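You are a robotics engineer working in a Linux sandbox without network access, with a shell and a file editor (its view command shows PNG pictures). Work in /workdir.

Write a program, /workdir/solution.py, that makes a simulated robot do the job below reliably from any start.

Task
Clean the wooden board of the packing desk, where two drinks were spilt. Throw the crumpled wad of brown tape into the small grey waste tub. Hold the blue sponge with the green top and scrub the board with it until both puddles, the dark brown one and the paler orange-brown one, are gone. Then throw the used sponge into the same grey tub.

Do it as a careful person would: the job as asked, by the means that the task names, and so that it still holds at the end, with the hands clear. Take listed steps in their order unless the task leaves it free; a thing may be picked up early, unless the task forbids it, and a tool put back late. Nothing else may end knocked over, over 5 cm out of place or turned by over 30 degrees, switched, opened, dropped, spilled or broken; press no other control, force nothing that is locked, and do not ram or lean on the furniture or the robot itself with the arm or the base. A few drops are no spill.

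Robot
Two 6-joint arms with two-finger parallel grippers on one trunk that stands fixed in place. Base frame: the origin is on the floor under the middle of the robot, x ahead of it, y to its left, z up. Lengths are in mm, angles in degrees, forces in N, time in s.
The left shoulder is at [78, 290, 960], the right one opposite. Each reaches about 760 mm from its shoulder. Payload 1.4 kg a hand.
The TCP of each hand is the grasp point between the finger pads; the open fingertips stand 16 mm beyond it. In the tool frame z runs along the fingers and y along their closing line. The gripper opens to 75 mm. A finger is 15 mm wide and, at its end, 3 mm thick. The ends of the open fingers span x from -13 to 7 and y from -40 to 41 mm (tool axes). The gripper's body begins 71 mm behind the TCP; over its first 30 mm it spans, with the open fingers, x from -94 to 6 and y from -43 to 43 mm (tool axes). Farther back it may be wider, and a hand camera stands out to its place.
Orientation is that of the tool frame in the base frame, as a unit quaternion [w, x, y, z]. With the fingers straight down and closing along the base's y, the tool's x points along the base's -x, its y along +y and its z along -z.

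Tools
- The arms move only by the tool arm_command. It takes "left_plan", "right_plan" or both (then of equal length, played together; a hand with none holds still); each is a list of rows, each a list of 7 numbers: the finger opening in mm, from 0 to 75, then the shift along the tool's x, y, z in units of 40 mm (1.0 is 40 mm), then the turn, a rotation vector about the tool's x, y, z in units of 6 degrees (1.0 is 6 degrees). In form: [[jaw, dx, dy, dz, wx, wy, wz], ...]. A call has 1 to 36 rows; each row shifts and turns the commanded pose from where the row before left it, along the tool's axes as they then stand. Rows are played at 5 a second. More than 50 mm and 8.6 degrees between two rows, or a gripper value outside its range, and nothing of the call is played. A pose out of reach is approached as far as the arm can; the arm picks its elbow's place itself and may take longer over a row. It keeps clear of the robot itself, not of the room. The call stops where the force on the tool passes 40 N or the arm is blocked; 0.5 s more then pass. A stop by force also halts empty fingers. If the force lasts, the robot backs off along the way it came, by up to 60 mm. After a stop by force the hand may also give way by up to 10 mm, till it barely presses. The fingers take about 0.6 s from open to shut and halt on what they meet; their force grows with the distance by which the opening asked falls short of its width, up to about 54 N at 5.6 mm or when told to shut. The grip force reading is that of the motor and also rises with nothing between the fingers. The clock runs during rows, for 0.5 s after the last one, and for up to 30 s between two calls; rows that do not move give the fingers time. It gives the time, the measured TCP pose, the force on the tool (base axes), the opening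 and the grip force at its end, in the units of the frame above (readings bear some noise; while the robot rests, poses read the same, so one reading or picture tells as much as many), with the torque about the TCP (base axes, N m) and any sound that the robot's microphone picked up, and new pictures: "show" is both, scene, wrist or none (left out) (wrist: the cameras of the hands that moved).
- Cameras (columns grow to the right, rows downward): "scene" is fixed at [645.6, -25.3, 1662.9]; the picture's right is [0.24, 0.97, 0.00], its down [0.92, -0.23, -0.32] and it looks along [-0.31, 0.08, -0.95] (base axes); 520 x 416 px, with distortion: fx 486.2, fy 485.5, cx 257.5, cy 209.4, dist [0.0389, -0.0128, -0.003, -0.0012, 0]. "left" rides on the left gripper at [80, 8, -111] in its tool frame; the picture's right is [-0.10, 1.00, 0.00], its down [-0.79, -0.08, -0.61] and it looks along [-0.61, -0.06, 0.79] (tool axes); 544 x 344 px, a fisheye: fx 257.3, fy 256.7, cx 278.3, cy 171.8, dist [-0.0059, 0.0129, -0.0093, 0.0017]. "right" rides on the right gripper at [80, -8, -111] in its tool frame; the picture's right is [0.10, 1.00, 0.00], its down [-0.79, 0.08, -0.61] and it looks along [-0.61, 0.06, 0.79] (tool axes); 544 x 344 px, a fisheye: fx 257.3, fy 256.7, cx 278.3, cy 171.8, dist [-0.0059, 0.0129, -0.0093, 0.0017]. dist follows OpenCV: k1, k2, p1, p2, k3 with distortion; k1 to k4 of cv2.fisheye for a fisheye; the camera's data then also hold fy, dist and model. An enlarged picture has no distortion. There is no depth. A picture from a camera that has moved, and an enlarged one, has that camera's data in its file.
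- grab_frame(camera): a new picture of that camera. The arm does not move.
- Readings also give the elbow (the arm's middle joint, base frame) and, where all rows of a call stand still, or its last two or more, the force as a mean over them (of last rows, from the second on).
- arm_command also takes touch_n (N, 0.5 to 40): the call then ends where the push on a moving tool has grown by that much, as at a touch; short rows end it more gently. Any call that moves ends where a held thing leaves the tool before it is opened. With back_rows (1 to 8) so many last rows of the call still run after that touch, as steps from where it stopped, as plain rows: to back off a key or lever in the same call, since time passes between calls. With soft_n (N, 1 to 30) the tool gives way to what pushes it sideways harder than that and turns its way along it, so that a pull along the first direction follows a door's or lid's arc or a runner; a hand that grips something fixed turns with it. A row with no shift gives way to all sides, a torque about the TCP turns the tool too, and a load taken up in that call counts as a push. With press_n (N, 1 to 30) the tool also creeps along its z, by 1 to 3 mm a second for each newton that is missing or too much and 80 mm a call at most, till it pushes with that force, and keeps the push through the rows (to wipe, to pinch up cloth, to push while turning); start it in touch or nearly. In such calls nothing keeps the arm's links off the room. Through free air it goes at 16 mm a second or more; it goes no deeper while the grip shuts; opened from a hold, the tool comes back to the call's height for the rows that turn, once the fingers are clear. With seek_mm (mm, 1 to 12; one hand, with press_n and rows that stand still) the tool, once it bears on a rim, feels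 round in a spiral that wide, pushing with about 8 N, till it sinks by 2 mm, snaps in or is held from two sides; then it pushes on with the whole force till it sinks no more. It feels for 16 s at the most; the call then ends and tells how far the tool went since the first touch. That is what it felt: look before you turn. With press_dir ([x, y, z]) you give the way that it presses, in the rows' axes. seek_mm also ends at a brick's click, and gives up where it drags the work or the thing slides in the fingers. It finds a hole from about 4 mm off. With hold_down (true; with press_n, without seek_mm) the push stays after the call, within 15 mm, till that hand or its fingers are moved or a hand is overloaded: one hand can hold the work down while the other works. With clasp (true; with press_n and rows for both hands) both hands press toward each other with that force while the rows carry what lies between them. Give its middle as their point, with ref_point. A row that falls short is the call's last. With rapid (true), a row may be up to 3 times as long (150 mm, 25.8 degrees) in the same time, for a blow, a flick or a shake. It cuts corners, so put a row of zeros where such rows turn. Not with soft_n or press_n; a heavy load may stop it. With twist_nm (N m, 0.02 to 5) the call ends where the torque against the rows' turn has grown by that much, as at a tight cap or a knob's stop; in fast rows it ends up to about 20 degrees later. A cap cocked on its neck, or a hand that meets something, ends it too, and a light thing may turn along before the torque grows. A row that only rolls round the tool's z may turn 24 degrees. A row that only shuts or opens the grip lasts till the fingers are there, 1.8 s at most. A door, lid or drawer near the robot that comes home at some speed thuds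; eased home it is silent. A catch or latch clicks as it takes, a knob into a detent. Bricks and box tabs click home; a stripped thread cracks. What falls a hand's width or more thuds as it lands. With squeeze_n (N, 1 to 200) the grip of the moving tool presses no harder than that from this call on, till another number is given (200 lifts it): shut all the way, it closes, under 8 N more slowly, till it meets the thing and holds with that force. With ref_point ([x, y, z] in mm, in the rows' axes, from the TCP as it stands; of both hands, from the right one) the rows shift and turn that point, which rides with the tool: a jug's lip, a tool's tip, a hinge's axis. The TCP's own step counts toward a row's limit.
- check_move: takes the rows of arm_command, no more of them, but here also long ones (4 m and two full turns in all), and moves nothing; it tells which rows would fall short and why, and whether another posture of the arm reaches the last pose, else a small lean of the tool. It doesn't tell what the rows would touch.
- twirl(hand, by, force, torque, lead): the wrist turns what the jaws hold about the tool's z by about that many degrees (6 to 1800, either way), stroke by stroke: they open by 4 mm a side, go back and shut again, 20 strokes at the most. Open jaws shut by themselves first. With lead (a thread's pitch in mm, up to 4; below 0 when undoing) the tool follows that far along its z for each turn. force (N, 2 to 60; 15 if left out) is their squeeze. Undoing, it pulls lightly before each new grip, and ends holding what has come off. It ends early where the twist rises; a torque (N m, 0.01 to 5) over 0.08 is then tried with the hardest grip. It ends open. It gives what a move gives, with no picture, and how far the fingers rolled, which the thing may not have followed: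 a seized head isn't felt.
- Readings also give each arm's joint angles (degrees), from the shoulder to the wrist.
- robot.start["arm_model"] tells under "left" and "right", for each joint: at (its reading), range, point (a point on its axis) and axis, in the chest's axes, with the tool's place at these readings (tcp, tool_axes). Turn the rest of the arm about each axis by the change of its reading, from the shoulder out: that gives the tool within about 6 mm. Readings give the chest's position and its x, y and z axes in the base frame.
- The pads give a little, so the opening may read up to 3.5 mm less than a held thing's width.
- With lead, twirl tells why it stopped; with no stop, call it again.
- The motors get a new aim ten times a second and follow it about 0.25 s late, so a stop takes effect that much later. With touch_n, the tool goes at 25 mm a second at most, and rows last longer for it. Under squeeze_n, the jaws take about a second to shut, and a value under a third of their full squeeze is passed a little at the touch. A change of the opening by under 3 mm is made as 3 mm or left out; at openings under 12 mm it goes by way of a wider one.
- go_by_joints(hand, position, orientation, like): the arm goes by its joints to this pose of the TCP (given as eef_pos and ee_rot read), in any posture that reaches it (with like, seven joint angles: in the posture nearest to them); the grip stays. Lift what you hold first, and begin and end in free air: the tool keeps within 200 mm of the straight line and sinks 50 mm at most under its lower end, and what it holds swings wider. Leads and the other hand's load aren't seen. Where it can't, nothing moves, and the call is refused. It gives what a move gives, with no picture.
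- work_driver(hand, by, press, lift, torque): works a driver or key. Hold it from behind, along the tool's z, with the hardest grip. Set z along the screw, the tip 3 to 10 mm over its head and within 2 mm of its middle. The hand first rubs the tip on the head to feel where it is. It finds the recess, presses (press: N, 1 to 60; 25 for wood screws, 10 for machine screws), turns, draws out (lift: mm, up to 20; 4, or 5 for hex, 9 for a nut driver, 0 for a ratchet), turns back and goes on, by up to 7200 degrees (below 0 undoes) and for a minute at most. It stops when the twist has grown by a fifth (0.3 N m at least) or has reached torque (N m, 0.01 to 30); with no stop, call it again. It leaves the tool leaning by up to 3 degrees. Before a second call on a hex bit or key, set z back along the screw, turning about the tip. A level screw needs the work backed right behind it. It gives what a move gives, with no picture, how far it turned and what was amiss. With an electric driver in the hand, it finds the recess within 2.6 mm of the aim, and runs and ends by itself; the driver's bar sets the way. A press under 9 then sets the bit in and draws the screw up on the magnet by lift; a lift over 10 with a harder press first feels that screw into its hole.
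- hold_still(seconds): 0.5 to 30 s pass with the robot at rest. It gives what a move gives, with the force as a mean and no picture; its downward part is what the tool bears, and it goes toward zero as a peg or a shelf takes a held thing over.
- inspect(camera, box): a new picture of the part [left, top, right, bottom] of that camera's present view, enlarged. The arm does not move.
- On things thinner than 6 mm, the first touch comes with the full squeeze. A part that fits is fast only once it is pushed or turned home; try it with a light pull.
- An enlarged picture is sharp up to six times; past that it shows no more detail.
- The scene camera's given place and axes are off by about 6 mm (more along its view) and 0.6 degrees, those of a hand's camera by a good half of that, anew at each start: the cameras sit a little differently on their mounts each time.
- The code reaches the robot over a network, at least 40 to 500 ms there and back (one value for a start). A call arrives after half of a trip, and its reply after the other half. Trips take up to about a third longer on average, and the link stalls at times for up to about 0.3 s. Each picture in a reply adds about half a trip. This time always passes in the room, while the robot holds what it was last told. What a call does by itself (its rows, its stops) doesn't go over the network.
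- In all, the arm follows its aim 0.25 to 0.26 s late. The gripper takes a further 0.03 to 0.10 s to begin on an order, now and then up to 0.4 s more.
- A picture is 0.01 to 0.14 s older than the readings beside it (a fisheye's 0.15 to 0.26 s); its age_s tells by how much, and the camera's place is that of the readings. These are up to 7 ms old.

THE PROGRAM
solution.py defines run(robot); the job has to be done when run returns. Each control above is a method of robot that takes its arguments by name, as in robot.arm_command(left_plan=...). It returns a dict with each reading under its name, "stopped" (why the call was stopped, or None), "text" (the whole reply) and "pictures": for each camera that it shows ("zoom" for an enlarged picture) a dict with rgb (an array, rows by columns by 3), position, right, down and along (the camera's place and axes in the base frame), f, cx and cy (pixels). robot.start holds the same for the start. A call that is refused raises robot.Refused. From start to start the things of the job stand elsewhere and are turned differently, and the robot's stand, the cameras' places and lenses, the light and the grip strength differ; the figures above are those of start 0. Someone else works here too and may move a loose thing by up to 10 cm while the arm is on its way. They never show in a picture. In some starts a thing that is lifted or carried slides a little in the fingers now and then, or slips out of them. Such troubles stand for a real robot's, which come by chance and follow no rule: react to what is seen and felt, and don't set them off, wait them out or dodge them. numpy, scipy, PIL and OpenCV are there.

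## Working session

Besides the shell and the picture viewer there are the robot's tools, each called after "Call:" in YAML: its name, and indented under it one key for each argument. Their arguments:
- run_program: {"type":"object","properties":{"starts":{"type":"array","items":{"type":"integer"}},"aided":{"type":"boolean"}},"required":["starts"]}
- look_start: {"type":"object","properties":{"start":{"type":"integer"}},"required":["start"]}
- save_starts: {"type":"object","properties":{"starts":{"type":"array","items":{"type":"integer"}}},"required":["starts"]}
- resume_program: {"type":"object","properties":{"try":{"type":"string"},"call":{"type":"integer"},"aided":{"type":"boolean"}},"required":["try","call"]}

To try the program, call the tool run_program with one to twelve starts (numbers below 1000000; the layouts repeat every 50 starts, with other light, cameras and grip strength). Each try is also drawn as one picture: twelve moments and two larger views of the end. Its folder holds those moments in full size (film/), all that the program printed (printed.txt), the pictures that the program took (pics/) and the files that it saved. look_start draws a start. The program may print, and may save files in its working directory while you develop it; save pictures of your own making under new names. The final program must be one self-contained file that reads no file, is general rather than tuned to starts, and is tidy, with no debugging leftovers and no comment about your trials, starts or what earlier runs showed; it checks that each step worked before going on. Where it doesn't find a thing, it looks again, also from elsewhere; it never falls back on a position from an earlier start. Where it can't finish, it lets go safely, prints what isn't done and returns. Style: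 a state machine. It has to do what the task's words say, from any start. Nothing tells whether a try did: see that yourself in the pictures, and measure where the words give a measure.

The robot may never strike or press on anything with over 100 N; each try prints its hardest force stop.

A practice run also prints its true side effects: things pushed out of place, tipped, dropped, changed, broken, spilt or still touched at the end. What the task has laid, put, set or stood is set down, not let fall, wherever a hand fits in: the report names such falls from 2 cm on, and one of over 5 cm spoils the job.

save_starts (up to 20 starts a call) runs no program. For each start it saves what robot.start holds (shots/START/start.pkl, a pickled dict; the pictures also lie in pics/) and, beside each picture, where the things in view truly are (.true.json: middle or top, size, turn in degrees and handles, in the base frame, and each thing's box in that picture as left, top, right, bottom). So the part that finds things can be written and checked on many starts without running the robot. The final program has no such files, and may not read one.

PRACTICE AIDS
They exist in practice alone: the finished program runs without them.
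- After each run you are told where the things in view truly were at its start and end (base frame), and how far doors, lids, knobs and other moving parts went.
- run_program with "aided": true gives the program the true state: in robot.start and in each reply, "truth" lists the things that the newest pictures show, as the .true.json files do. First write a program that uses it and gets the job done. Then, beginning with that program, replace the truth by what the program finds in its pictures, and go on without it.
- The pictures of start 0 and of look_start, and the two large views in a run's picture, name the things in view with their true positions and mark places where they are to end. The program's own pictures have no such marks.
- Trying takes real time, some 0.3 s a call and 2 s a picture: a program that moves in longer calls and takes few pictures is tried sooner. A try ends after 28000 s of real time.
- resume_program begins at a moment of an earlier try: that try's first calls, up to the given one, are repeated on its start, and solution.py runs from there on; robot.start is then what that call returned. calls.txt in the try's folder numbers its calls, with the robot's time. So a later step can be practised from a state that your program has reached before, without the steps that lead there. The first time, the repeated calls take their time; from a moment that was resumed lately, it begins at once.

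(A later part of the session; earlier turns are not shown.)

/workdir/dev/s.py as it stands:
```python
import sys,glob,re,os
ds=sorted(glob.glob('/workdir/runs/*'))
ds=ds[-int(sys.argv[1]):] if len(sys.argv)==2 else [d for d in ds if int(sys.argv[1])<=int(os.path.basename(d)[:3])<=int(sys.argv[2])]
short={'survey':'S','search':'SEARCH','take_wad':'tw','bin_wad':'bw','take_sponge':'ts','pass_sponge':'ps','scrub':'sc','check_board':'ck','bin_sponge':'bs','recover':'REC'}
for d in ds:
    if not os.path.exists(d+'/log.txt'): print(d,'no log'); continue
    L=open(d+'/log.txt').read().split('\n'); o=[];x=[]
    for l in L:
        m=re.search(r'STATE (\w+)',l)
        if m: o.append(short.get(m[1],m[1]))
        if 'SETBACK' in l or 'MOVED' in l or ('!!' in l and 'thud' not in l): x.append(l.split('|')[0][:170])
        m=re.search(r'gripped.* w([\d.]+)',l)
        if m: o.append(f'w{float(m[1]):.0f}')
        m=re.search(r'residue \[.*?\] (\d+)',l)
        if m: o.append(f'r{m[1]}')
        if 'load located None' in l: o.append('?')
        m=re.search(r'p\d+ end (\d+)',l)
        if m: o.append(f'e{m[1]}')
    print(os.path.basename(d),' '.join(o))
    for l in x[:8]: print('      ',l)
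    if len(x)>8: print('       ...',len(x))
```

Call:
run_program:
  starts: [150,151,155,160,116,117,118,119,120,121,122,123]
  aided: true

```text
start 150: the program ran to its end; ended at 371 s after 161 calls; force stops 0; side effects: none; picture: runs/041_start150/film.png
truly, at the start (base frame, mm): tape wad middle [454.0, -76.0, 760.0], turned 140.0 degrees; desk waste tub middle [542.0, -18.0, 780.0], turned -50.0 degrees; sponge middle [402.0, 207.0, 766.0]; near dust flap of the y-series carton middle [313.0, 419.0, 867.0], turned to 142.0 degrees (shut 0.0, open 150.0); y-series carton tuck flap middle [436.0, 452.0, 957.0], turned to 18.0 degrees (shut 4.0, open 90.0); y-series carton lid middle [437.0, 451.0, 904.0], turned to 100.0 degrees (shut 0.0, open 175.0); lot k pouch middle [493.0, 385.0, 772.0]; lot k pouch middle [492.0, 384.0, 763.0]; lot k pouch middle [490.0, 382.0, 754.0]
truly, at the end (base frame, mm): tape wad middle [541.0, -37.0, 764.0], turned 137.0 degrees; desk waste tub middle [542.0, -18.0, 780.0], turned -50.0 degrees; sponge middle [534.0, -10.0, 779.0]; near dust flap of the y-series carton middle [313.0, 419.0, 867.0], turned to 142.0 degrees (shut 0.0, open 150.0); y-series carton tuck flap middle [436.0, 452.0, 957.0], turned to 18.0 degrees (shut 4.0, open 90.0); y-series carton lid middle [437.0, 451.0, 904.0], turned to 100.0 degrees (shut 0.0, open 175.0); tuck-top y-series carton middle [396.0, 495.0, 801.0], turned -47.0 degrees; lot k pouch middle [493.0, 385.0, 772.0]; ink pad middle [247.0, 559.0, 756.0], turned -45.0 degrees; lot k pouch middle [492.0, 384.0, 763.0]; lot k pouch middle [490.0, 382.0, 754.0]; rubber stamp middle [311.0, 622.0, 789.0], turned -45.0 degrees; protective film middle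 [597.0, 278.0, 756.0], its own corners [[516.0, 239.0, 756.0], [568.0, 194.0, 756.0], [672.0, 313.0, 756.0], [620.0, 358.0, 756.0]], 100% lying open; filmed phone screen middle [594.0, 276.0, 754.0], turned -41.0 degrees
truly, parts that move: near dust flap of the y-series carton turns from 0 (shut) to 150 (open) degrees: 142 at the start, 142 to 142 on the way, 142 at the end; y-series carton tuck flap turns from 4 (shut) to 90 (open) degrees: 18 at the start, 18 to 18 on the way, 18 at the end; y-series carton lid turns from 0 (shut) to 175 (open) degrees: 100 at the start, 100 to 100 on the way, 100 at the end; far dust flap of the y-series carton turns from 0 (shut) to 150 (open) degrees: 142 at the start, 142 to 142 on the way, 142 at the end; contact bar turns from 0 (shut) to 110 (open) degrees: 110 at the start, 110 to 110 on the way, 110 at the end
bin_wad: the right arm stopped: stopped in row 12 (right hand): the held thing left the tool; the commanded pose is now the measured one
Done.

start 151: the program ran to its end; ended at 302 s after 143 calls; force stops 0; side effects: none; picture: runs/041_start151/film.png
truly, at the start (base frame, mm): tape wad middle [428.0, -73.0, 760.0], turned -166.0 degrees; desk waste tub middle [550.0, -21.0, 780.0], turned 51.0 degrees; sponge middle [415.0, 148.0, 766.0]; near dust flap of the y-series carton middle [277.0, 383.0, 867.0], turned to 142.0 degrees (shut 0.0, open 150.0); y-series carton tuck flap middle [400.0, 417.0, 957.0], turned to 18.0 degrees (shut 4.0, open 90.0); y-series carton lid middle [402.0, 416.0, 904.0], turned to 100.0 degrees (shut 0.0, open 175.0); lot k pouch middle [457.0, 350.0, 772.0]; lot k pouch middle [456.0, 349.0, 763.0]; lot k pouch middle [455.0, 347.0, 754.0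]; protective film middle [561.0, 243.0, 756.0], its own corners [[481.0, 204.0, 756.0], [533.0, 158.0, 756.0], [636.0, 277.0, 756.0], [584.0, 323.0, 756.0]], 100% lying open; filmed phone screen middle [559.0, 241.0, 754.0], turned -41.0 degrees; tuck-top y-series carton middle [360.0, 460.0, 801.0], turned -47.0 degrees; bare phone screen middle [620.0, 175.0, 754.0], turned -48.0 degrees
truly, at the end (base frame, mm): tape wad middle [556.0, -13.0, 764.0], turned -174.0 degrees; desk waste tub middle [550.0, -21.0, 780.0], turned 51.0 degrees; sponge middle [541.0, -22.0, 782.0]; y-series carton tuck flap middle [400.0, 417.0, 957.0], turned to 18.0 degrees (shut 4.0, open 90.0); y-series carton lid middle [402.0, 416.0, 904.0], turned to 100.0 degrees (shut 0.0, open 175.0); near dust flap of the y-series carton middle [277.0, 383.0, 867.0], turned to 142.0 degrees (shut 0.0, open 150.0); far dust flap of the y-series carton middle [442.0, 538.0, 867.0], turned to 142.0 degrees (shut 0.0, open 150.0); tuck-top y-series carton middle [360.0, 460.0, 801.0], turned -47.0 degrees; lot k pouch middle [457.0, 350.0, 772.0]; lot k pouch middle [456.0, 349.0, 763.0]; ink pad middle [212.0, 523.0, 756.0], turned -45.0 degrees; lot k pouch middle [455.0, 347.0, 754.0]; rubber stamp middle [276.0, 587.0, 789.0], turned -45.0 degrees; batch card middle [360.0, 672.0, 750.0], turned -45.0 degrees; protective film middle [561.0, 243.0, 756.0], its own corners [[481.0, 204.0, 756.0], [533.0, 158.0, 756.0], [636.0, 277.0, 756.0], [584.0, 323.0, 756.0]], 100% lying open; filmed phone screen middle [559.0, 241.0, 754.0], turned -41.0 degrees
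truly, parts that move: near dust flap of the y-series carton turns from 0 (shut) to 150 (open) degrees: 142 at the start, 142 to 142 on the way, 142 at the end; y-series carton tuck flap turns from 4 (shut) to 90 (open) degrees: 18 at the start, 18 to 18 on the way, 18 at the end; y-series carton lid turns from 0 (shut) to 175 (open) degrees: 100 at the start, 100 to 100 on the way, 100 at the end; far dust flap of the y-series carton turns from 0 (shut) to 150 (open) degrees: 142 at the start, 142 to 142 on the way, 142 at the end; contact bar turns from 0 (shut) to 110 (open) degrees: 110 at the start, 110 to 110 on the way, 110 at the end
Done.

start 155: the program ran to its end; ended at 234 s after 111 calls; force stops 0; side effects: none; picture: runs/041_start155/film.png
truly, at the start (base frame, mm): tape wad middle [475.0, -103.0, 760.0], turned -40.0 degrees; desk waste tub middle [570.0, -20.0, 780.0], turned -45.0 degrees; sponge middle [404.0, 152.0, 766.0]; near dust flap of the y-series carton middle [277.0, 383.0, 867.0], turned to 142.0 degrees (shut 0.0, open 150.0); y-series carton tuck flap middle [401.0, 417.0, 957.0], turned to 18.0 degrees (shut 4.0, open 90.0); y-series carton lid middle [402.0, 415.0, 904.0], turned to 100.0 degrees (shut 0.0, open 175.0); lot k pouch middle [458.0, 350.0, 772.0]; lot k pouch middle [457.0, 349.0, 763.0]; lot k pouch middle [455.0, 347.0, 754.0]; protective film middle [561.0, 243.0, 756.0], its own corners [[481.0, 204.0, 756.0], [533.0, 158.0, 756.0], [636.0, 277.0, 756.0], [584.0, 323.0, 756.0]], 100% lying open; filmed phone screen middle [559.0, 240.0, 754.0], turned -41.0 degrees; tuck-top y-series carton middle [361.0, 460.0, 801.0], turned -47.0 degrees; bare phone screen middle [620.0,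 175.0, 754.0], turned -48.0 degrees; silicone work mat middle [633.0, 180.0, 751.0], turned -44.0 degrees
truly, at the end (base frame, mm): tape wad middle [603.0, 4.0, 761.0], turned -137.0 degrees; desk waste tub middle [575.0, -19.0, 780.0], turned -42.0 degrees; sponge middle [579.0, -10.0, 780.0]; y-series carton tuck flap middle [401.0, 417.0, 957.0], turned to 18.0 degrees (shut 4.0, open 90.0); near dust flap of the y-series carton middle [277.0, 383.0, 867.0], turned to 142.0 degrees (shut 0.0, open 150.0); y-series carton lid middle [402.0, 415.0, 904.0], turned to 100.0 degrees (shut 0.0, open 175.0); far dust flap of the y-series carton middle [443.0, 537.0, 867.0], turned to 142.0 degrees (shut 0.0, open 150.0); tuck-top y-series carton middle [361.0, 460.0, 801.0], turned -47.0 degrees; lot k pouch middle [458.0, 350.0, 772.0]; lot k pouch middle [457.0, 349.0, 763.0]; ink pad middle [212.0, 523.0, 756.0], turned -45.0 degrees; rubber stamp middle [276.0, 587.0, 789.0], turned -45.0 degrees; lot k pouch middle [455.0, 347.0, 754.0]; batch card middle [361.0, 672.0, 750.0], turned -45.0 degrees; protective film middle [561.0, 243.0, 756.0], its own corners [[481.0, 204.0, 756.0], [533.0, 158.0, 756.0], [636.0, 277.0, 756.0], [584.0, 323.0, 756.0]], 100% lying open; filmed phone screen middle [559.0, 240.0, 754.0], turned -41.0 degrees
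truly, parts that move: near dust flap of the y-series carton turns from 0 (shut) to 150 (open) degrees: 142 at the start, 142 to 142 on the way, 142 at the end; y-series carton tuck flap turns from 4 (shut) to 90 (open) degrees: 18 at the start, 18 to 18 on the way, 18 at the end; y-series carton lid turns from 0 (shut) to 175 (open) degrees: 100 at the start, 100 to 100 on the way, 100 at the end; far dust flap of the y-series carton turns from 0 (shut) to 150 (open) degrees: 142 at the start, 142 to 142 on the way, 142 at the end; contact bar turns from 0 (shut) to 110 (open) degrees: 110 at the start, 110 to 110 on the way, 110 at the end
Done.

start 160: the program ran to its end; ended at 279 s after 137 calls; force stops 0; side effects: none; picture: runs/041_start160/film.png
truly, at the start (base frame, mm): tape wad middle [471.0, -29.0, 760.0], turned -146.0 degrees; desk waste tub middle [542.0, 55.0, 780.0], turned 51.0 degrees; sponge middle [462.0, 187.0, 766.0]; near dust flap of the y-series carton middle [277.0, 454.0, 867.0], turned to 142.0 degrees (shut 0.0, open 150.0); y-series carton tuck flap middle [400.0, 488.0, 957.0], turned to 18.0 degrees (shut 4.0, open 90.0); y-series carton lid middle [402.0, 486.0, 904.0], turned to 100.0 degrees (shut 0.0, open 175.0); lot k pouch middle [457.0, 420.0, 772.0]; lot k pouch middle [456.0, 420.0, 763.0]; protective film middle [561.0, 314.0, 756.0], its own corners [[481.0, 275.0, 756.0], [533.0, 229.0, 756.0], [636.0, 348.0, 756.0], [584.0, 394.0, 756.0]], 100% lying open; filmed phone screen middle [558.0, 311.0, 754.0], turned -41.0 degrees; lot k pouch middle [455.0, 418.0, 754.0]; bare phone screen middle [620.0, 246.0, 754.0], turned -48.0 degrees; silicone work mat middle [633.0, 251.0, 751.0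], turned -44.0 degrees; tuck-top y-series carton middle [360.0, 530.0, 801.0], turned -47.0 degrees
truly, at the end (base frame, mm): tape wad middle [546.0, 56.0, 764.0], turned -133.0 degrees; desk waste tub middle [542.0, 55.0, 780.0], turned 51.0 degrees; sponge middle [535.0, 64.0, 784.0]; y-series carton tuck flap middle [400.0, 488.0, 957.0], turned to 18.0 degrees (shut 4.0, open 90.0); near dust flap of the y-series carton middle [277.0, 454.0, 867.0], turned to 142.0 degrees (shut 0.0, open 150.0); y-series carton lid middle [402.0, 486.0, 904.0], turned to 100.0 degrees (shut 0.0, open 175.0); tuck-top y-series carton middle [360.0, 530.0, 801.0], turned -47.0 degrees; lot k pouch middle [457.0, 420.0, 772.0]; lot k pouch middle [456.0, 420.0, 763.0]; far dust flap of the y-series carton middle [442.0, 608.0, 867.0], turned to 142.0 degrees (shut 0.0, open 150.0); lot k pouch middle [455.0, 418.0, 754.0]; ink pad middle [212.0, 594.0, 756.0], turned -45.0 degrees; rubber stamp middle [276.0, 658.0, 789.0], turned -45.0 degrees; protective film middle [561.0, 314.0, 756.0], its own corners [[481.0, 275.0, 756.0], [533.0, 229.0, 756.0], [636.0, 348.0, 756.0], [584.0, 394.0, 756.0]], 100% lying open; filmed phone screen middle [558.0, 311.0, 754.0], turned -41.0 degrees; bare phone screen middle [620.0, 246.0, 754.0], turned -48.0 degrees
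truly, parts that move: near dust flap of the y-series carton turns from 0 (shut) to 150 (open) degrees: 142 at the start, 142 to 142 on the way, 142 at the end; y-series carton tuck flap turns from 4 (shut) to 90 (open) degrees: 18 at the start, 18 to 18 on the way, 18 at the end; y-series carton lid turns from 0 (shut) to 175 (open) degrees: 100 at the start, 100 to 100 on the way, 100 at the end; far dust flap of the y-series carton turns from 0 (shut) to 150 (open) degrees: 142 at the start, 142 to 142 on the way, 142 at the end; tester switch turns from -12 (shut) to 12 (open) degrees: -12 at the start, -12 to -12 on the way, -12 at the end; contact bar turns from 0 (shut) to 110 (open) degrees: 110 at the start, 110 to 110 on the way, 110 at the end
Done.

start 116: the program ran to its end; ended at 285 s after 142 calls; force stops 0; side effects: none; picture: runs/041_start116/film.png
truly, at the start (base frame, mm): tape wad middle [476.0, 1.0, 760.0], turned 20.0 degrees; desk waste tub middle [587.0, 35.0, 780.0], turned 45.0 degrees; sponge middle [462.0, 161.0, 766.0]; near dust flap of the y-series carton middle [313.0, 419.0, 867.0], turned to 142.0 degrees (shut 0.0, open 150.0); y-series carton tuck flap middle [436.0, 452.0, 957.0], turned to 18.0 degrees (shut 4.0, open 90.0); y-series carton lid middle [437.0, 451.0, 904.0], turned to 100.0 degrees (shut 0.0, open 175.0); lot k pouch middle [493.0, 385.0, 772.0]; lot k pouch middle [492.0, 384.0, 763.0]; lot k pouch middle [490.0, 382.0, 754.0]; tuck-top y-series carton middle [396.0, 495.0, 801.0], turned -47.0 degrees; protective film middle [597.0, 278.0, 756.0], its own corners [[516.0, 239.0, 756.0], [568.0, 194.0, 756.0], [672.0, 313.0, 756.0], [620.0, 358.0, 756.0]], 100% lying open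; filmed phone screen middle [594.0, 276.0, 754.0], turned -41.0 degrees; bare phone screen middle [655.0, 210.0, 754.0], turned -48.0 degrees
truly, at the end (base frame, mm): tape wad middle [587.0, 85.0, 762.0], turned 133.0 degrees; desk waste tub middle [587.0, 37.0, 780.0], turned 46.0 degrees; sponge middle [581.0, 36.0, 777.0]; near dust flap of the y-series carton middle [313.0, 419.0, 867.0], turned to 142.0 degrees (shut 0.0, open 150.0); y-series carton lid middle [437.0, 451.0, 904.0], turned to 100.0 degrees (shut 0.0, open 175.0); tuck-top y-series carton middle [396.0, 495.0, 801.0], turned -47.0 degrees; lot k pouch middle [493.0, 385.0, 772.0]; lot k pouch middle [492.0, 384.0, 763.0]; lot k pouch middle [490.0, 382.0, 754.0]; protective film middle [597.0, 278.0, 756.0], its own corners [[516.0, 239.0, 756.0], [568.0, 194.0, 756.0], [672.0, 313.0, 756.0], [620.0, 358.0, 756.0]], 100% lying open; filmed phone screen middle [594.0, 276.0, 754.0], turned -41.0 degrees
truly, parts that move: near dust flap of the y-series carton turns from 0 (shut) to 150 (open) degrees: 142 at the start, 142 to 142 on the way, 142 at the end; y-series carton tuck flap turns from 4 (shut) to 90 (open) degrees: 18 at the start, 18 to 18 on the way, 18 at the end; y-series carton lid turns from 0 (shut) to 175 (open) degrees: 100 at the start, 100 to 100 on the way, 100 at the end; far dust flap of the y-series carton turns from 0 (shut) to 150 (open) degrees: 142 at the start, 142 to 142 on the way, 142 at the end; contact bar turns from 0 (shut) to 110 (open) degrees: 110 at the start, 110 to 110 on the way, 110 at the end; tester switch turns from -12 (shut) to 12 (open) degrees: -12 at the start, -12 to -12 on the way, -12 at the end; test key slides from 0 (shut) to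 2 (open) mm: -0 at the start, -0 to -0 on the way, -0 at the end
Done.

start 117: the program ran to its end; ended at 228 s after 109 calls; force stops 0; side effects: none; picture: runs/041_start117/film.png
truly, at the start (base frame, mm): tape wad middle [457.0, 32.0, 760.0], turned -37.0 degrees; desk waste tub middle [584.0, 61.0, 780.0], turned -125.0 degrees; sponge middle [357.0, 244.0, 766.0]; near dust flap of the y-series carton middle [277.0, 454.0, 867.0], turned to 142.0 degrees (shut 0.0, open 150.0); y-series carton tuck flap middle [401.0, 487.0, 957.0], turned to 18.0 degrees (shut 4.0, open 90.0); y-series carton lid middle [402.0, 486.0, 904.0], turned to 100.0 degrees (shut 0.0, open 175.0); lot k pouch middle [458.0, 420.0, 772.0]; lot k pouch middle [457.0, 420.0, 763.0]; lot k pouch middle [455.0, 417.0, 754.0]; protective film middle [561.0, 313.0, 756.0], its own corners [[481.0, 274.0, 756.0], [533.0, 229.0, 756.0], [636.0, 348.0, 756.0], [584.0, 393.0, 756.0]], 100% lying open; filmed phone screen middle [559.0, 311.0, 754.0], turned -41.0 degrees; bare phone screen middle [620.0, 245.0, 754.0], turned -48.0 degrees; silicone work mat middle [633.0, 251.0, 751.0], turned -44.0 degrees; tuck-top y-series carton middle [361.0, 530.0, 801.0], turned -47.0 degrees
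truly, at the end (base frame, mm): tape wad middle [560.0, 52.0, 765.0], turned -48.0 degrees; desk waste tub middle [583.0, 61.0, 780.0], turned -125.0 degrees; sponge middle [576.0, 71.0, 781.0]; y-series carton tuck flap middle [401.0, 487.0, 957.0], turned to 18.0 degrees (shut 4.0, open 90.0); near dust flap of the y-series carton middle [277.0, 454.0, 867.0], turned to 142.0 degrees (shut 0.0, open 150.0); y-series carton lid middle [402.0, 486.0, 904.0], turned to 100.0 degrees (shut 0.0, open 175.0); tuck-top y-series carton middle [361.0, 530.0, 801.0], turned -47.0 degrees; lot k pouch middle [458.0, 420.0, 772.0]; far dust flap of the y-series carton middle [443.0, 608.0, 867.0], turned to 142.0 degrees (shut 0.0, open 150.0); lot k pouch middle [457.0, 420.0, 763.0]; lot k pouch middle [455.0, 417.0, 754.0]; ink pad middle [212.0, 594.0, 756.0], turned -45.0 degrees; rubber stamp middle [276.0, 658.0, 789.0], turned -45.0 degrees; protective film middle [561.0, 313.0, 756.0], its own corners [[481.0, 274.0, 756.0], [533.0, 229.0, 756.0], [636.0, 348.0, 756.0], [584.0, 393.0, 756.0]], 100% lying open; filmed phone screen middle [559.0, 311.0, 754.0], turned -41.0 degrees; bare phone screen middle [620.0, 245.0, 754.0], turned -48.0 degrees
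truly, parts that move: near dust flap of the y-series carton turns from 0 (shut) to 150 (open) degrees: 142 at the start, 142 to 142 on the way, 142 at the end; y-series carton tuck flap turns from 4 (shut) to 90 (open) degrees: 18 at the start, 18 to 18 on the way, 18 at the end; y-series carton lid turns from 0 (shut) to 175 (open) degrees: 100 at the start, 100 to 100 on the way, 100 at the end; far dust flap of the y-series carton turns from 0 (shut) to 150 (open) degrees: 142 at the start, 142 to 142 on the way, 142 at the end; contact bar turns from 0 (shut) to 110 (open) degrees: 110 at the start, 110 to 110 on the way, 110 at the end
Done.

start 118: the program ran to its end; ended at 249 s after 108 calls; force stops 0; side effects: none; picture: runs/041_start118/film.png
truly, at the start (base frame, mm): tape wad middle [401.0, -70.0, 760.0], turned 136.0 degrees; desk waste tub middle [530.0, -27.0, 780.0], turned 32.0 degrees; sponge middle [418.0, 131.0, 766.0]; near dust flap of the y-series carton middle [277.0, 383.0, 867.0], turned to 142.0 degrees (shut 0.0, open 150.0); y-series carton tuck flap middle [400.0, 417.0, 957.0], turned to 18.0 degrees (shut 4.0, open 90.0); y-series carton lid middle [402.0, 416.0, 904.0], turned to 100.0 degrees (shut 0.0, open 175.0); lot k pouch middle [457.0, 350.0, 772.0]; lot k pouch middle [456.0, 349.0, 763.0]; lot k pouch middle [455.0, 347.0, 754.0]; protective film middle [561.0, 243.0, 756.0], its own corners [[481.0, 204.0, 756.0], [533.0, 158.0, 756.0], [636.0, 277.0, 756.0], [584.0, 323.0, 756.0]], 100% lying open; filmed phone screen middle [559.0, 241.0, 754.0], turned -41.0 degrees; tuck-top y-series carton middle [360.0, 460.0, 801.0], turned -47.0 degrees; bare phone screen middle [620.0, 175.0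, 754.0], turned -48.0 degrees
truly, at the end (base frame, mm): tape wad middle [529.0, -11.0, 762.0], turned 34.0 degrees; desk waste tub middle [530.0, -27.0, 780.0], turned 32.0 degrees; sponge middle [526.0, -39.0, 783.0]; y-series carton tuck flap middle [400.0, 417.0, 957.0], turned to 18.0 degrees (shut 4.0, open 90.0); near dust flap of the y-series carton middle [277.0, 383.0, 867.0], turned to 142.0 degrees (shut 0.0, open 150.0); y-series carton lid middle [402.0, 416.0, 904.0], turned to 100.0 degrees (shut 0.0, open 175.0); tuck-top y-series carton middle [360.0, 460.0, 801.0], turned -47.0 degrees; far dust flap of the y-series carton middle [442.0, 538.0, 867.0], turned to 142.0 degrees (shut 0.0, open 150.0); lot k pouch middle [457.0, 350.0, 772.0]; lot k pouch middle [456.0, 349.0, 763.0]; ink pad middle [212.0, 523.0, 756.0], turned -45.0 degrees; lot k pouch middle [455.0, 347.0, 754.0]; rubber stamp middle [276.0, 587.0, 789.0], turned -45.0 degrees; batch card middle [360.0, 672.0, 750.0], turned -45.0 degrees; protective film middle [561.0, 243.0, 756.0], its own corners [[481.0, 204.0, 756.0], [533.0, 158.0, 756.0], [636.0, 277.0, 756.0], [584.0, 323.0, 756.0]], 100% lying open; filmed phone screen middle [559.0, 241.0, 754.0], turned -41.0 degrees
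truly, parts that move: near dust flap of the y-series carton turns from 0 (shut) to 150 (open) degrees: 142 at the start, 142 to 142 on the way, 142 at the end; y-series carton tuck flap turns from 4 (shut) to 90 (open) degrees: 18 at the start, 18 to 18 on the way, 18 at the end; y-series carton lid turns from 0 (shut) to 175 (open) degrees: 100 at the start, 100 to 100 on the way, 100 at the end; far dust flap of the y-series carton turns from 0 (shut) to 150 (open) degrees: 142 at the start, 142 to 142 on the way, 142 at the end; contact bar turns from 0 (shut) to 110 (open) degrees: 110 at the start, 110 to 110 on the way, 110 at the end; tester switch turns from -12 (shut) to 12 (open) degrees: -12 at the start, -12 to -12 on the way, -12 at the end
Done.

start 119: the program ran to its end; ended at 228 s after 115 calls; force stops 0; side effects: none; picture: runs/041_start119/film.png
truly, at the start (base frame, mm): tape wad middle [549.0, -145.0, 760.0], turned 61.0 degrees; desk waste tub middle [648.0, -12.0, 780.0], turned -130.0 degrees; sponge middle [440.0, 181.0, 766.0]; near dust flap of the y-series carton middle [348.0, 383.0, 867.0], turned to 142.0 degrees (shut 0.0, open 150.0); y-series carton tuck flap middle [471.0, 417.0, 957.0], turned to 18.0 degrees (shut 4.0, open 90.0); y-series carton lid middle [472.0, 416.0, 904.0], turned to 100.0 degrees (shut 0.0, open 175.0)
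truly, at the end (base frame, mm): tape wad middle [698.0, -15.0, 765.0], turned -6.0 degrees; desk waste tub middle [648.0, -12.0, 780.0], turned -129.0 degrees; sponge middle [637.0, -17.0, 778.0]; near dust flap of the y-series carton middle [348.0, 383.0, 867.0], turned to 142.0 degrees (shut 0.0, open 150.0); y-series carton tuck flap middle [471.0, 417.0, 957.0], turned to 18.0 degrees (shut 4.0, open 90.0); y-series carton lid middle [472.0, 416.0, 904.0], turned to 100.0 degrees (shut 0.0, open 175.0); tuck-top y-series carton middle [431.0, 460.0, 801.0], turned -47.0 degrees; ink pad middle [283.0, 523.0, 756.0], turned -45.0 degrees; far dust flap of the y-series carton middle [513.0, 538.0, 867.0], turned to 142.0 degrees (shut 0.0, open 150.0); rubber stamp middle [346.0, 587.0, 789.0], turned -45.0 degrees; lot k pouch middle [528.0, 350.0, 772.0]; lot k pouch middle [527.0, 349.0, 763.0]; lot k pouch middle [526.0, 347.0, 754.0]; batch card middle [431.0, 672.0, 750.0], turned -45.0 degrees
truly, parts that move: near dust flap of the y-series carton turns from 0 (shut) to 150 (open) degrees: 142 at the start, 142 to 142 on the way, 142 at the end; y-series carton tuck flap turns from 4 (shut) to 90 (open) degrees: 18 at the start, 18 to 18 on the way, 18 at the end; y-series carton lid turns from 0 (shut) to 175 (open) degrees: 100 at the start, 100 to 100 on the way, 100 at the end; far dust flap of the y-series carton turns from 0 (shut) to 150 (open) degrees: 142 at the start, 142 to 142 on the way, 142 at the end; contact bar turns from 0 (shut) to 110 (open) degrees: 110 at the start, 110 to 110 on the way, 110 at the end; tester switch turns from -12 (shut) to 12 (open) degrees: -12 at the start, -12 to -12 on the way, -12 at the end; test key slides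 from 0 (shut) to 2 (open) mm: -0 at the start, -0 to -0 on the way, -0 at the end
Done.

start 120: the program ran to its end; ended at 346 s after 149 calls; force stops 0; side effects: none; picture: runs/041_start120/film.png
truly, at the start (base frame, mm): tape wad middle [544.0, -108.0, 760.0], turned 15.0 degrees; desk waste tub middle [622.0, 0.0, 780.0], turned 45.0 degrees; sponge middle [463.0, 137.0, 766.0]; near dust flap of the y-series carton middle [348.0, 383.0, 867.0], turned to 142.0 degrees (shut 0.0, open 150.0); y-series carton tuck flap middle [471.0, 417.0, 957.0], turned to 18.0 degrees (shut 4.0, open 90.0); y-series carton lid middle [472.0, 416.0, 904.0], turned to 100.0 degrees (shut 0.0, open 175.0); lot k pouch middle [528.0, 350.0, 772.0]; lot k pouch middle [527.0, 349.0, 763.0]; lot k pouch middle [526.0, 347.0, 754.0]
truly, at the end (base frame, mm): tape wad middle [669.0, -3.0, 764.0], turned -57.0 degrees; desk waste tub middle [622.0, 0.0, 780.0], turned 45.0 degrees; sponge middle [618.0, -14.0, 770.0]; near dust flap of the y-series carton middle [348.0, 383.0, 867.0], turned to 142.0 degrees (shut 0.0, open 150.0); y-series carton tuck flap middle [471.0, 417.0, 957.0], turned to 18.0 degrees (shut 4.0, open 90.0); y-series carton lid middle [472.0, 416.0, 904.0], turned to 100.0 degrees (shut 0.0, open 175.0); tuck-top y-series carton middle [431.0, 460.0, 801.0], turned -47.0 degrees; ink pad middle [283.0, 523.0, 756.0], turned -45.0 degrees; far dust flap of the y-series carton middle [513.0, 538.0, 867.0], turned to 142.0 degrees (shut 0.0, open 150.0); lot k pouch middle [528.0, 350.0, 772.0]; lot k pouch middle [527.0, 349.0, 763.0]; lot k pouch middle [526.0, 347.0, 754.0]; batch card middle [431.0, 672.0, 750.0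], turned -45.0 degrees
truly, parts that move: near dust flap of the y-series carton turns from 0 (shut) to 150 (open) degrees: 142 at the start, 142 to 142 on the way, 142 at the end; y-series carton tuck flap turns from 4 (shut) to 90 (open) degrees: 18 at the start, 18 to 18 on the way, 18 at the end; y-series carton lid turns from 0 (shut) to 175 (open) degrees: 100 at the start, 100 to 100 on the way, 100 at the end; far dust flap of the y-series carton turns from 0 (shut) to 150 (open) degrees: 142 at the start, 142 to 142 on the way, 142 at the end; contact bar turns from 0 (shut) to 110 (open) degrees: 110 at the start, 110 to 110 on the way, 110 at the end; tester switch turns from -12 (shut) to 12 (open) degrees: -12 at the start, -12 to -12 on the way, -12 at the end; test key slides from 0 (shut) to 2 (open) mm: -0 at the start, -0 to -0 on the way, -0 at the end
Done.

start 121: the program ran to its end; ended at 278 s after 132 calls; force stops 0; side effects: none; picture: runs/041_start121/film.png
truly, at the start (base frame, mm): tape wad middle [428.0, 96.0, 760.0], turned -146.0 degrees; desk waste tub middle [485.0, 38.0, 780.0], turned 135.0 degrees; sponge middle [368.0, 172.0, 766.0]; near dust flap of the y-series carton middle [242.0, 419.0, 867.0], turned to 142.0 degrees (shut 0.0, open 150.0); y-series carton tuck flap middle [365.0, 452.0, 957.0], turned to 18.0 degrees (shut 4.0, open 90.0); y-series carton lid middle [366.0, 451.0, 904.0], turned to 100.0 degrees (shut 0.0, open 175.0); lot k pouch middle [422.0, 385.0, 772.0]; lot k pouch middle [421.0, 384.0, 763.0]; lot k pouch middle [419.0, 382.0, 754.0]; protective film middle [526.0, 278.0, 756.0], its own corners [[445.0, 239.0, 756.0], [498.0, 194.0, 756.0], [601.0, 313.0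, 756.0], [549.0, 358.0, 756.0]], 100% lying open; filmed phone screen middle [523.0, 276.0, 754.0], turned -41.0 degrees; tuck-top y-series carton middle [325.0, 495.0, 801.0], turned -47.0 degrees; bare phone screen middle [585.0, 210.0, 754.0], turned -48.0 degrees; silicone work mat middle [597.0, 216.0, 751.0], turned -44.0 degrees; far dust flap of the y-series carton middle [407.0, 573.0, 867.0], turned to 142.0 degrees (shut 0.0, open 150.0)
truly, at the end (base frame, mm): tape wad middle [451.0, 52.0, 762.0], turned -133.0 degrees; desk waste tub middle [485.0, 39.0, 780.0], turned 135.0 degrees; sponge middle [486.0, 37.0, 778.0]; y-series carton tuck flap middle [365.0, 452.0, 957.0], turned to 18.0 degrees (shut 4.0, open 90.0); y-series carton lid middle [366.0, 451.0, 904.0], turned to 100.0 degrees (shut 0.0, open 175.0); near dust flap of the y-series carton middle [242.0, 419.0, 867.0], turned to 142.0 degrees (shut 0.0, open 150.0); far dust flap of the y-series carton middle [407.0, 573.0, 867.0], turned to 142.0 degrees (shut 0.0, open 150.0); tuck-top y-series carton middle [325.0, 495.0, 801.0], turned -47.0 degrees; lot k pouch middle [422.0, 385.0, 772.0]; lot k pouch middle [421.0, 384.0, 763.0]; lot k pouch middle [419.0, 382.0, 754.0]; ink pad middle [177.0, 559.0, 756.0], turned -45.0 degrees; rubber stamp middle [240.0, 622.0, 789.0], turned -45.0 degrees; protective film middle [526.0, 278.0, 756.0], its own corners [[445.0, 239.0, 756.0], [498.0, 194.0, 756.0], [601.0, 313.0, 756.0], [549.0, 358.0, 756.0]], 100% lying open; filmed phone screen middle [523.0, 276.0, 754.0], turned -41.0 degrees; kitchen scale tare button middle [593.0, 530.0, 769.0], slid to -0.0 (shut 0.0, open 2.0)
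truly, parts that move: near dust flap of the y-series carton turns from 0 (shut) to 150 (open) degrees: 142 at the start, 142 to 142 on the way, 142 at the end; y-series carton tuck flap turns from 4 (shut) to 90 (open) degrees: 18 at the start, 18 to 18 on the way, 18 at the end; y-series carton lid turns from 0 (shut) to 175 (open) degrees: 100 at the start, 100 to 100 on the way, 100 at the end; far dust flap of the y-series carton turns from 0 (shut) to 150 (open) degrees: 142 at the start, 142 to 142 on the way, 142 at the end; kitchen scale tare button slides from 0 (shut) to 2 (open) mm: -0 at the start, -0 to -0 on the way, -0 at the end; tester switch turns from -12 (shut) to 12 (open) degrees: -12 at the start, -12 to -12 on the way, -12 at the end; contact bar turns from 0 (shut) to 110 (open) degrees: 110 at the start, 110 to 110 on the way, 110 at the end
Done.

start 122: the program ran to its end; ended at 224 s after 115 calls; force stops 0; side effects: none; picture: runs/041_start122/film.png
truly, at the start (base frame, mm): tape wad middle [490.0, 10.0, 760.0], turned 165.0 degrees; desk waste tub middle [587.0, 35.0, 780.0], turned 45.0 degrees; sponge middle [451.0, 194.0, 766.0]; near dust flap of the y-series carton middle [313.0, 419.0, 867.0], turned to 142.0 degrees (shut 0.0, open 150.0); y-series carton tuck flap middle [436.0, 452.0, 957.0], turned to 18.0 degrees (shut 4.0, open 90.0); y-series carton lid middle [437.0, 451.0, 904.0], turned to 100.0 degrees (shut 0.0, open 175.0); lot k pouch middle [493.0, 385.0, 772.0]; lot k pouch middle [492.0, 384.0, 763.0]; lot k pouch middle [490.0, 382.0, 754.0]; protective film middle [597.0, 278.0, 756.0], its own corners [[516.0, 239.0, 756.0], [568.0, 194.0, 756.0], [672.0, 313.0, 756.0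], [620.0, 358.0, 756.0]], 100% lying open; filmed phone screen middle [594.0, 276.0, 754.0], turned -41.0 degrees; tuck-top y-series carton middle [396.0, 495.0, 801.0], turned -47.0 degrees; bare phone screen middle [655.0, 210.0, 754.0], turned -48.0 degrees
truly, at the end (base frame, mm): tape wad middle [569.0, 83.0, 764.0], turned -143.0 degrees; desk waste tub middle [590.0, 33.0, 780.0], turned 45.0 degrees; sponge middle [590.0, 17.0, 770.0]; near dust flap of the y-series carton middle [313.0, 419.0, 867.0], turned to 142.0 degrees (shut 0.0, open 150.0); y-series carton tuck flap middle [436.0, 452.0, 957.0], turned to 18.0 degrees (shut 4.0, open 90.0); y-series carton lid middle [437.0, 451.0, 904.0], turned to 100.0 degrees (shut 0.0, open 175.0); tuck-top y-series carton middle [396.0, 495.0, 801.0], turned -47.0 degrees; far dust flap of the y-series carton middle [478.0, 573.0, 867.0], turned to 142.0 degrees (shut 0.0, open 150.0); ink pad middle [247.0, 559.0, 756.0], turned -45.0 degrees; lot k pouch middle [493.0, 385.0, 772.0]; lot k pouch middle [492.0, 384.0, 763.0]; lot k pouch middle [490.0, 382.0, 754.0]; rubber stamp middle [311.0, 622.0, 789.0], turned -45.0 degrees; protective film middle [597.0, 278.0, 756.0], its own corners [[516.0, 239.0, 756.0], [568.0, 194.0, 756.0], [672.0, 313.0, 756.0], [620.0, 358.0, 756.0]], 100% lying open; filmed phone screen middle [594.0, 276.0, 754.0], turned -41.0 degrees; batch card middle [396.0, 707.0, 750.0], turned -45.0 degrees
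truly, parts that move: near dust flap of the y-series carton turns from 0 (shut) to 150 (open) degrees: 142 at the start, 142 to 142 on the way, 142 at the end; y-series carton tuck flap turns from 4 (shut) to 90 (open) degrees: 18 at the start, 18 to 18 on the way, 18 at the end; y-series carton lid turns from 0 (shut) to 175 (open) degrees: 100 at the start, 100 to 100 on the way, 100 at the end; far dust flap of the y-series carton turns from 0 (shut) to 150 (open) degrees: 142 at the start, 142 to 142 on the way, 142 at the end; contact bar turns from 0 (shut) to 110 (open) degrees: 110 at the start, 110 to 110 on the way, 110 at the end; tester switch turns from -12 (shut) to 12 (open) degrees: -12 at the start, -12 to -12 on the way, -12 at the end
Done.

start 123: the program ran to its end; ended at 284 s after 127 calls; force stops 0; side effects: none; picture: runs/041_start123/film.png
truly, at the start (base frame, mm): tape wad middle [482.0, -171.0, 760.0], turned 146.0 degrees; desk waste tub middle [555.0, -9.0, 780.0], turned 122.0 degrees; sponge middle [363.0, 190.0, 766.0]; near dust flap of the y-series carton middle [277.0, 383.0, 867.0], turned to 142.0 degrees (shut 0.0, open 150.0); y-series carton tuck flap middle [400.0, 417.0, 957.0], turned to 18.0 degrees (shut 4.0, open 90.0); y-series carton lid middle [402.0, 416.0, 904.0], turned to 100.0 degrees (shut 0.0, open 175.0); lot k pouch middle [457.0, 350.0, 772.0]; lot k pouch middle [456.0, 349.0, 763.0]; lot k pouch middle [455.0, 347.0, 754.0]; protective film middle [561.0, 243.0, 756.0], its own corners [[481.0, 204.0, 756.0], [533.0, 158.0, 756.0], [636.0, 277.0, 756.0], [584.0, 323.0, 756.0]], 100% lying open; filmed phone screen middle [559.0, 241.0, 754.0], turned -41.0 degrees
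truly, at the end (base frame, mm): tape wad middle [549.0, -7.0, 765.0], turned -147.0 degrees; desk waste tub middle [555.0, -9.0, 780.0], turned 122.0 degrees; sponge middle [566.0, -16.0, 783.0]; y-series carton tuck flap middle [400.0, 417.0, 957.0], turned to 18.0 degrees (shut 4.0, open 90.0); y-series carton lid middle [402.0, 416.0, 904.0], turned to 100.0 degrees (shut 0.0, open 175.0); near dust flap of the y-series carton middle [277.0, 383.0, 867.0], turned to 142.0 degrees (shut 0.0, open 150.0); far dust flap of the y-series carton middle [442.0, 538.0, 867.0], turned to 142.0 degrees (shut 0.0, open 150.0); tuck-top y-series carton middle [360.0, 460.0, 801.0], turned -47.0 degrees; lot k pouch middle [457.0, 350.0, 772.0]; lot k pouch middle [456.0, 349.0, 763.0]; ink pad middle [212.0, 523.0, 756.0], turned -45.0 degrees; rubber stamp middle [276.0, 587.0, 789.0], turned -45.0 degrees; lot k pouch middle [455.0, 347.0, 754.0]; batch card middle [360.0, 672.0, 750.0], turned -45.0 degrees; protective film middle [561.0, 243.0, 756.0], its own corners [[481.0, 204.0, 756.0], [533.0, 158.0, 756.0], [636.0, 277.0, 756.0], [584.0, 323.0, 756.0]], 100% lying open; filmed phone screen middle [559.0, 241.0, 754.0], turned -41.0 degrees
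truly, parts that move: near dust flap of the y-series carton turns from 0 (shut) to 150 (open) degrees: 142 at the start, 142 to 142 on the way, 142 at the end; y-series carton tuck flap turns from 4 (shut) to 90 (open) degrees: 18 at the start, 18 to 18 on the way, 18 at the end; y-series carton lid turns from 0 (shut) to 175 (open) degrees: 100 at the start, 100 to 100 on the way, 100 at the end; far dust flap of the y-series carton turns from 0 (shut) to 150 (open) degrees: 142 at the start, 142 to 142 on the way, 142 at the end; contact bar turns from 0 (shut) to 110 (open) degrees: 110 at the start, 110 to 110 on the way, 110 at the end; tester switch turns from -12 (shut) to 12 (open) degrees: -12 at the start, -12 to -12 on the way, -12 at the end
Done.
```

```bash
cd /workdir/dev; python3 s.py 41 41; python3 ends.py 41 41; cat ends.py; ls view ../view 2>/dev/null | head
```

```text
041_start116 S tw w25 bw S ts ps w34 S ts w34 sc sc ck r0 r0 bs S e0 e0
041_start117 S tw w25 bw S ts w33 sc sc ck r0 r0 bs S e0 e0
041_start118 S tw w25 bw S ts w33 sc sc ck r0 r0 bs S e0 e0
041_start119 S tw w25 bw S ts w34 sc sc ck r0 r0 bs S e0 e0
041_start120 S tw w26 bw S ts ps w34 S ts w32 sc sc ck r0 r0 bs S e0 e0
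041_start121 S tw w24 bw S ts w31 sc sc ck r267 r0 sc ck r0 r0 bs S e0 e0
041_start122 S tw w27 bw S ts w29 sc sc ck r0 r0 bs S e0 e0
041_start123 S tw w25 bw S ts w31 sc sc ck r0 r288 sc ck r0 r0 bs S e0 e0
041_start150 S tw w27 bw REC S ts ps w36 S ts w34 sc sc ck r0 r314 sc ck r0 r0 bs S e0 e0
         !! 27 stopped in row 12 (right hand): the held thing left the tool; the commanded pose is now the measured one
       #27 t50 p7 SETBACK the right arm stopped: stopped in row 12 (right hand): the held thing left the tool; the commanded pose is now the measured one 
041_start151 S tw w25 bw S ts w33 sc sc ck r0 r46 sc ck r0 r0 bs S e0 e0
041_start155 S tw w25 bw S ts w32 sc sc ck r0 r0 bs S e0 e0
041_start160 S tw w26 bw S ts ps w34 S ts w29 sc sc ck r0 r0 bs S e0 e0
import sys,glob,os
exec(open('/workdir/dev/u.py').read())
ds=sorted(glob.glob('/workdir/runs/*'))
ds=[d for d in ds if int(sys.argv[1])<=int(os.path.basename(d)[:3])<=int(sys.argv[-1])]
ims=[]
for d in ds:
    f=sorted(glob.glob(d+'/pics/*_scene.png'))[-1]
    v=Map(pic(f),(280,800,-260,300),1.7)
    im=u8(v);cv2.putText(im,os.path.basename(d),(4,14),0,0.45,(255,255,0),1);ims.append(im)
show(ims,4)
../view:
a.png
b.png
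```

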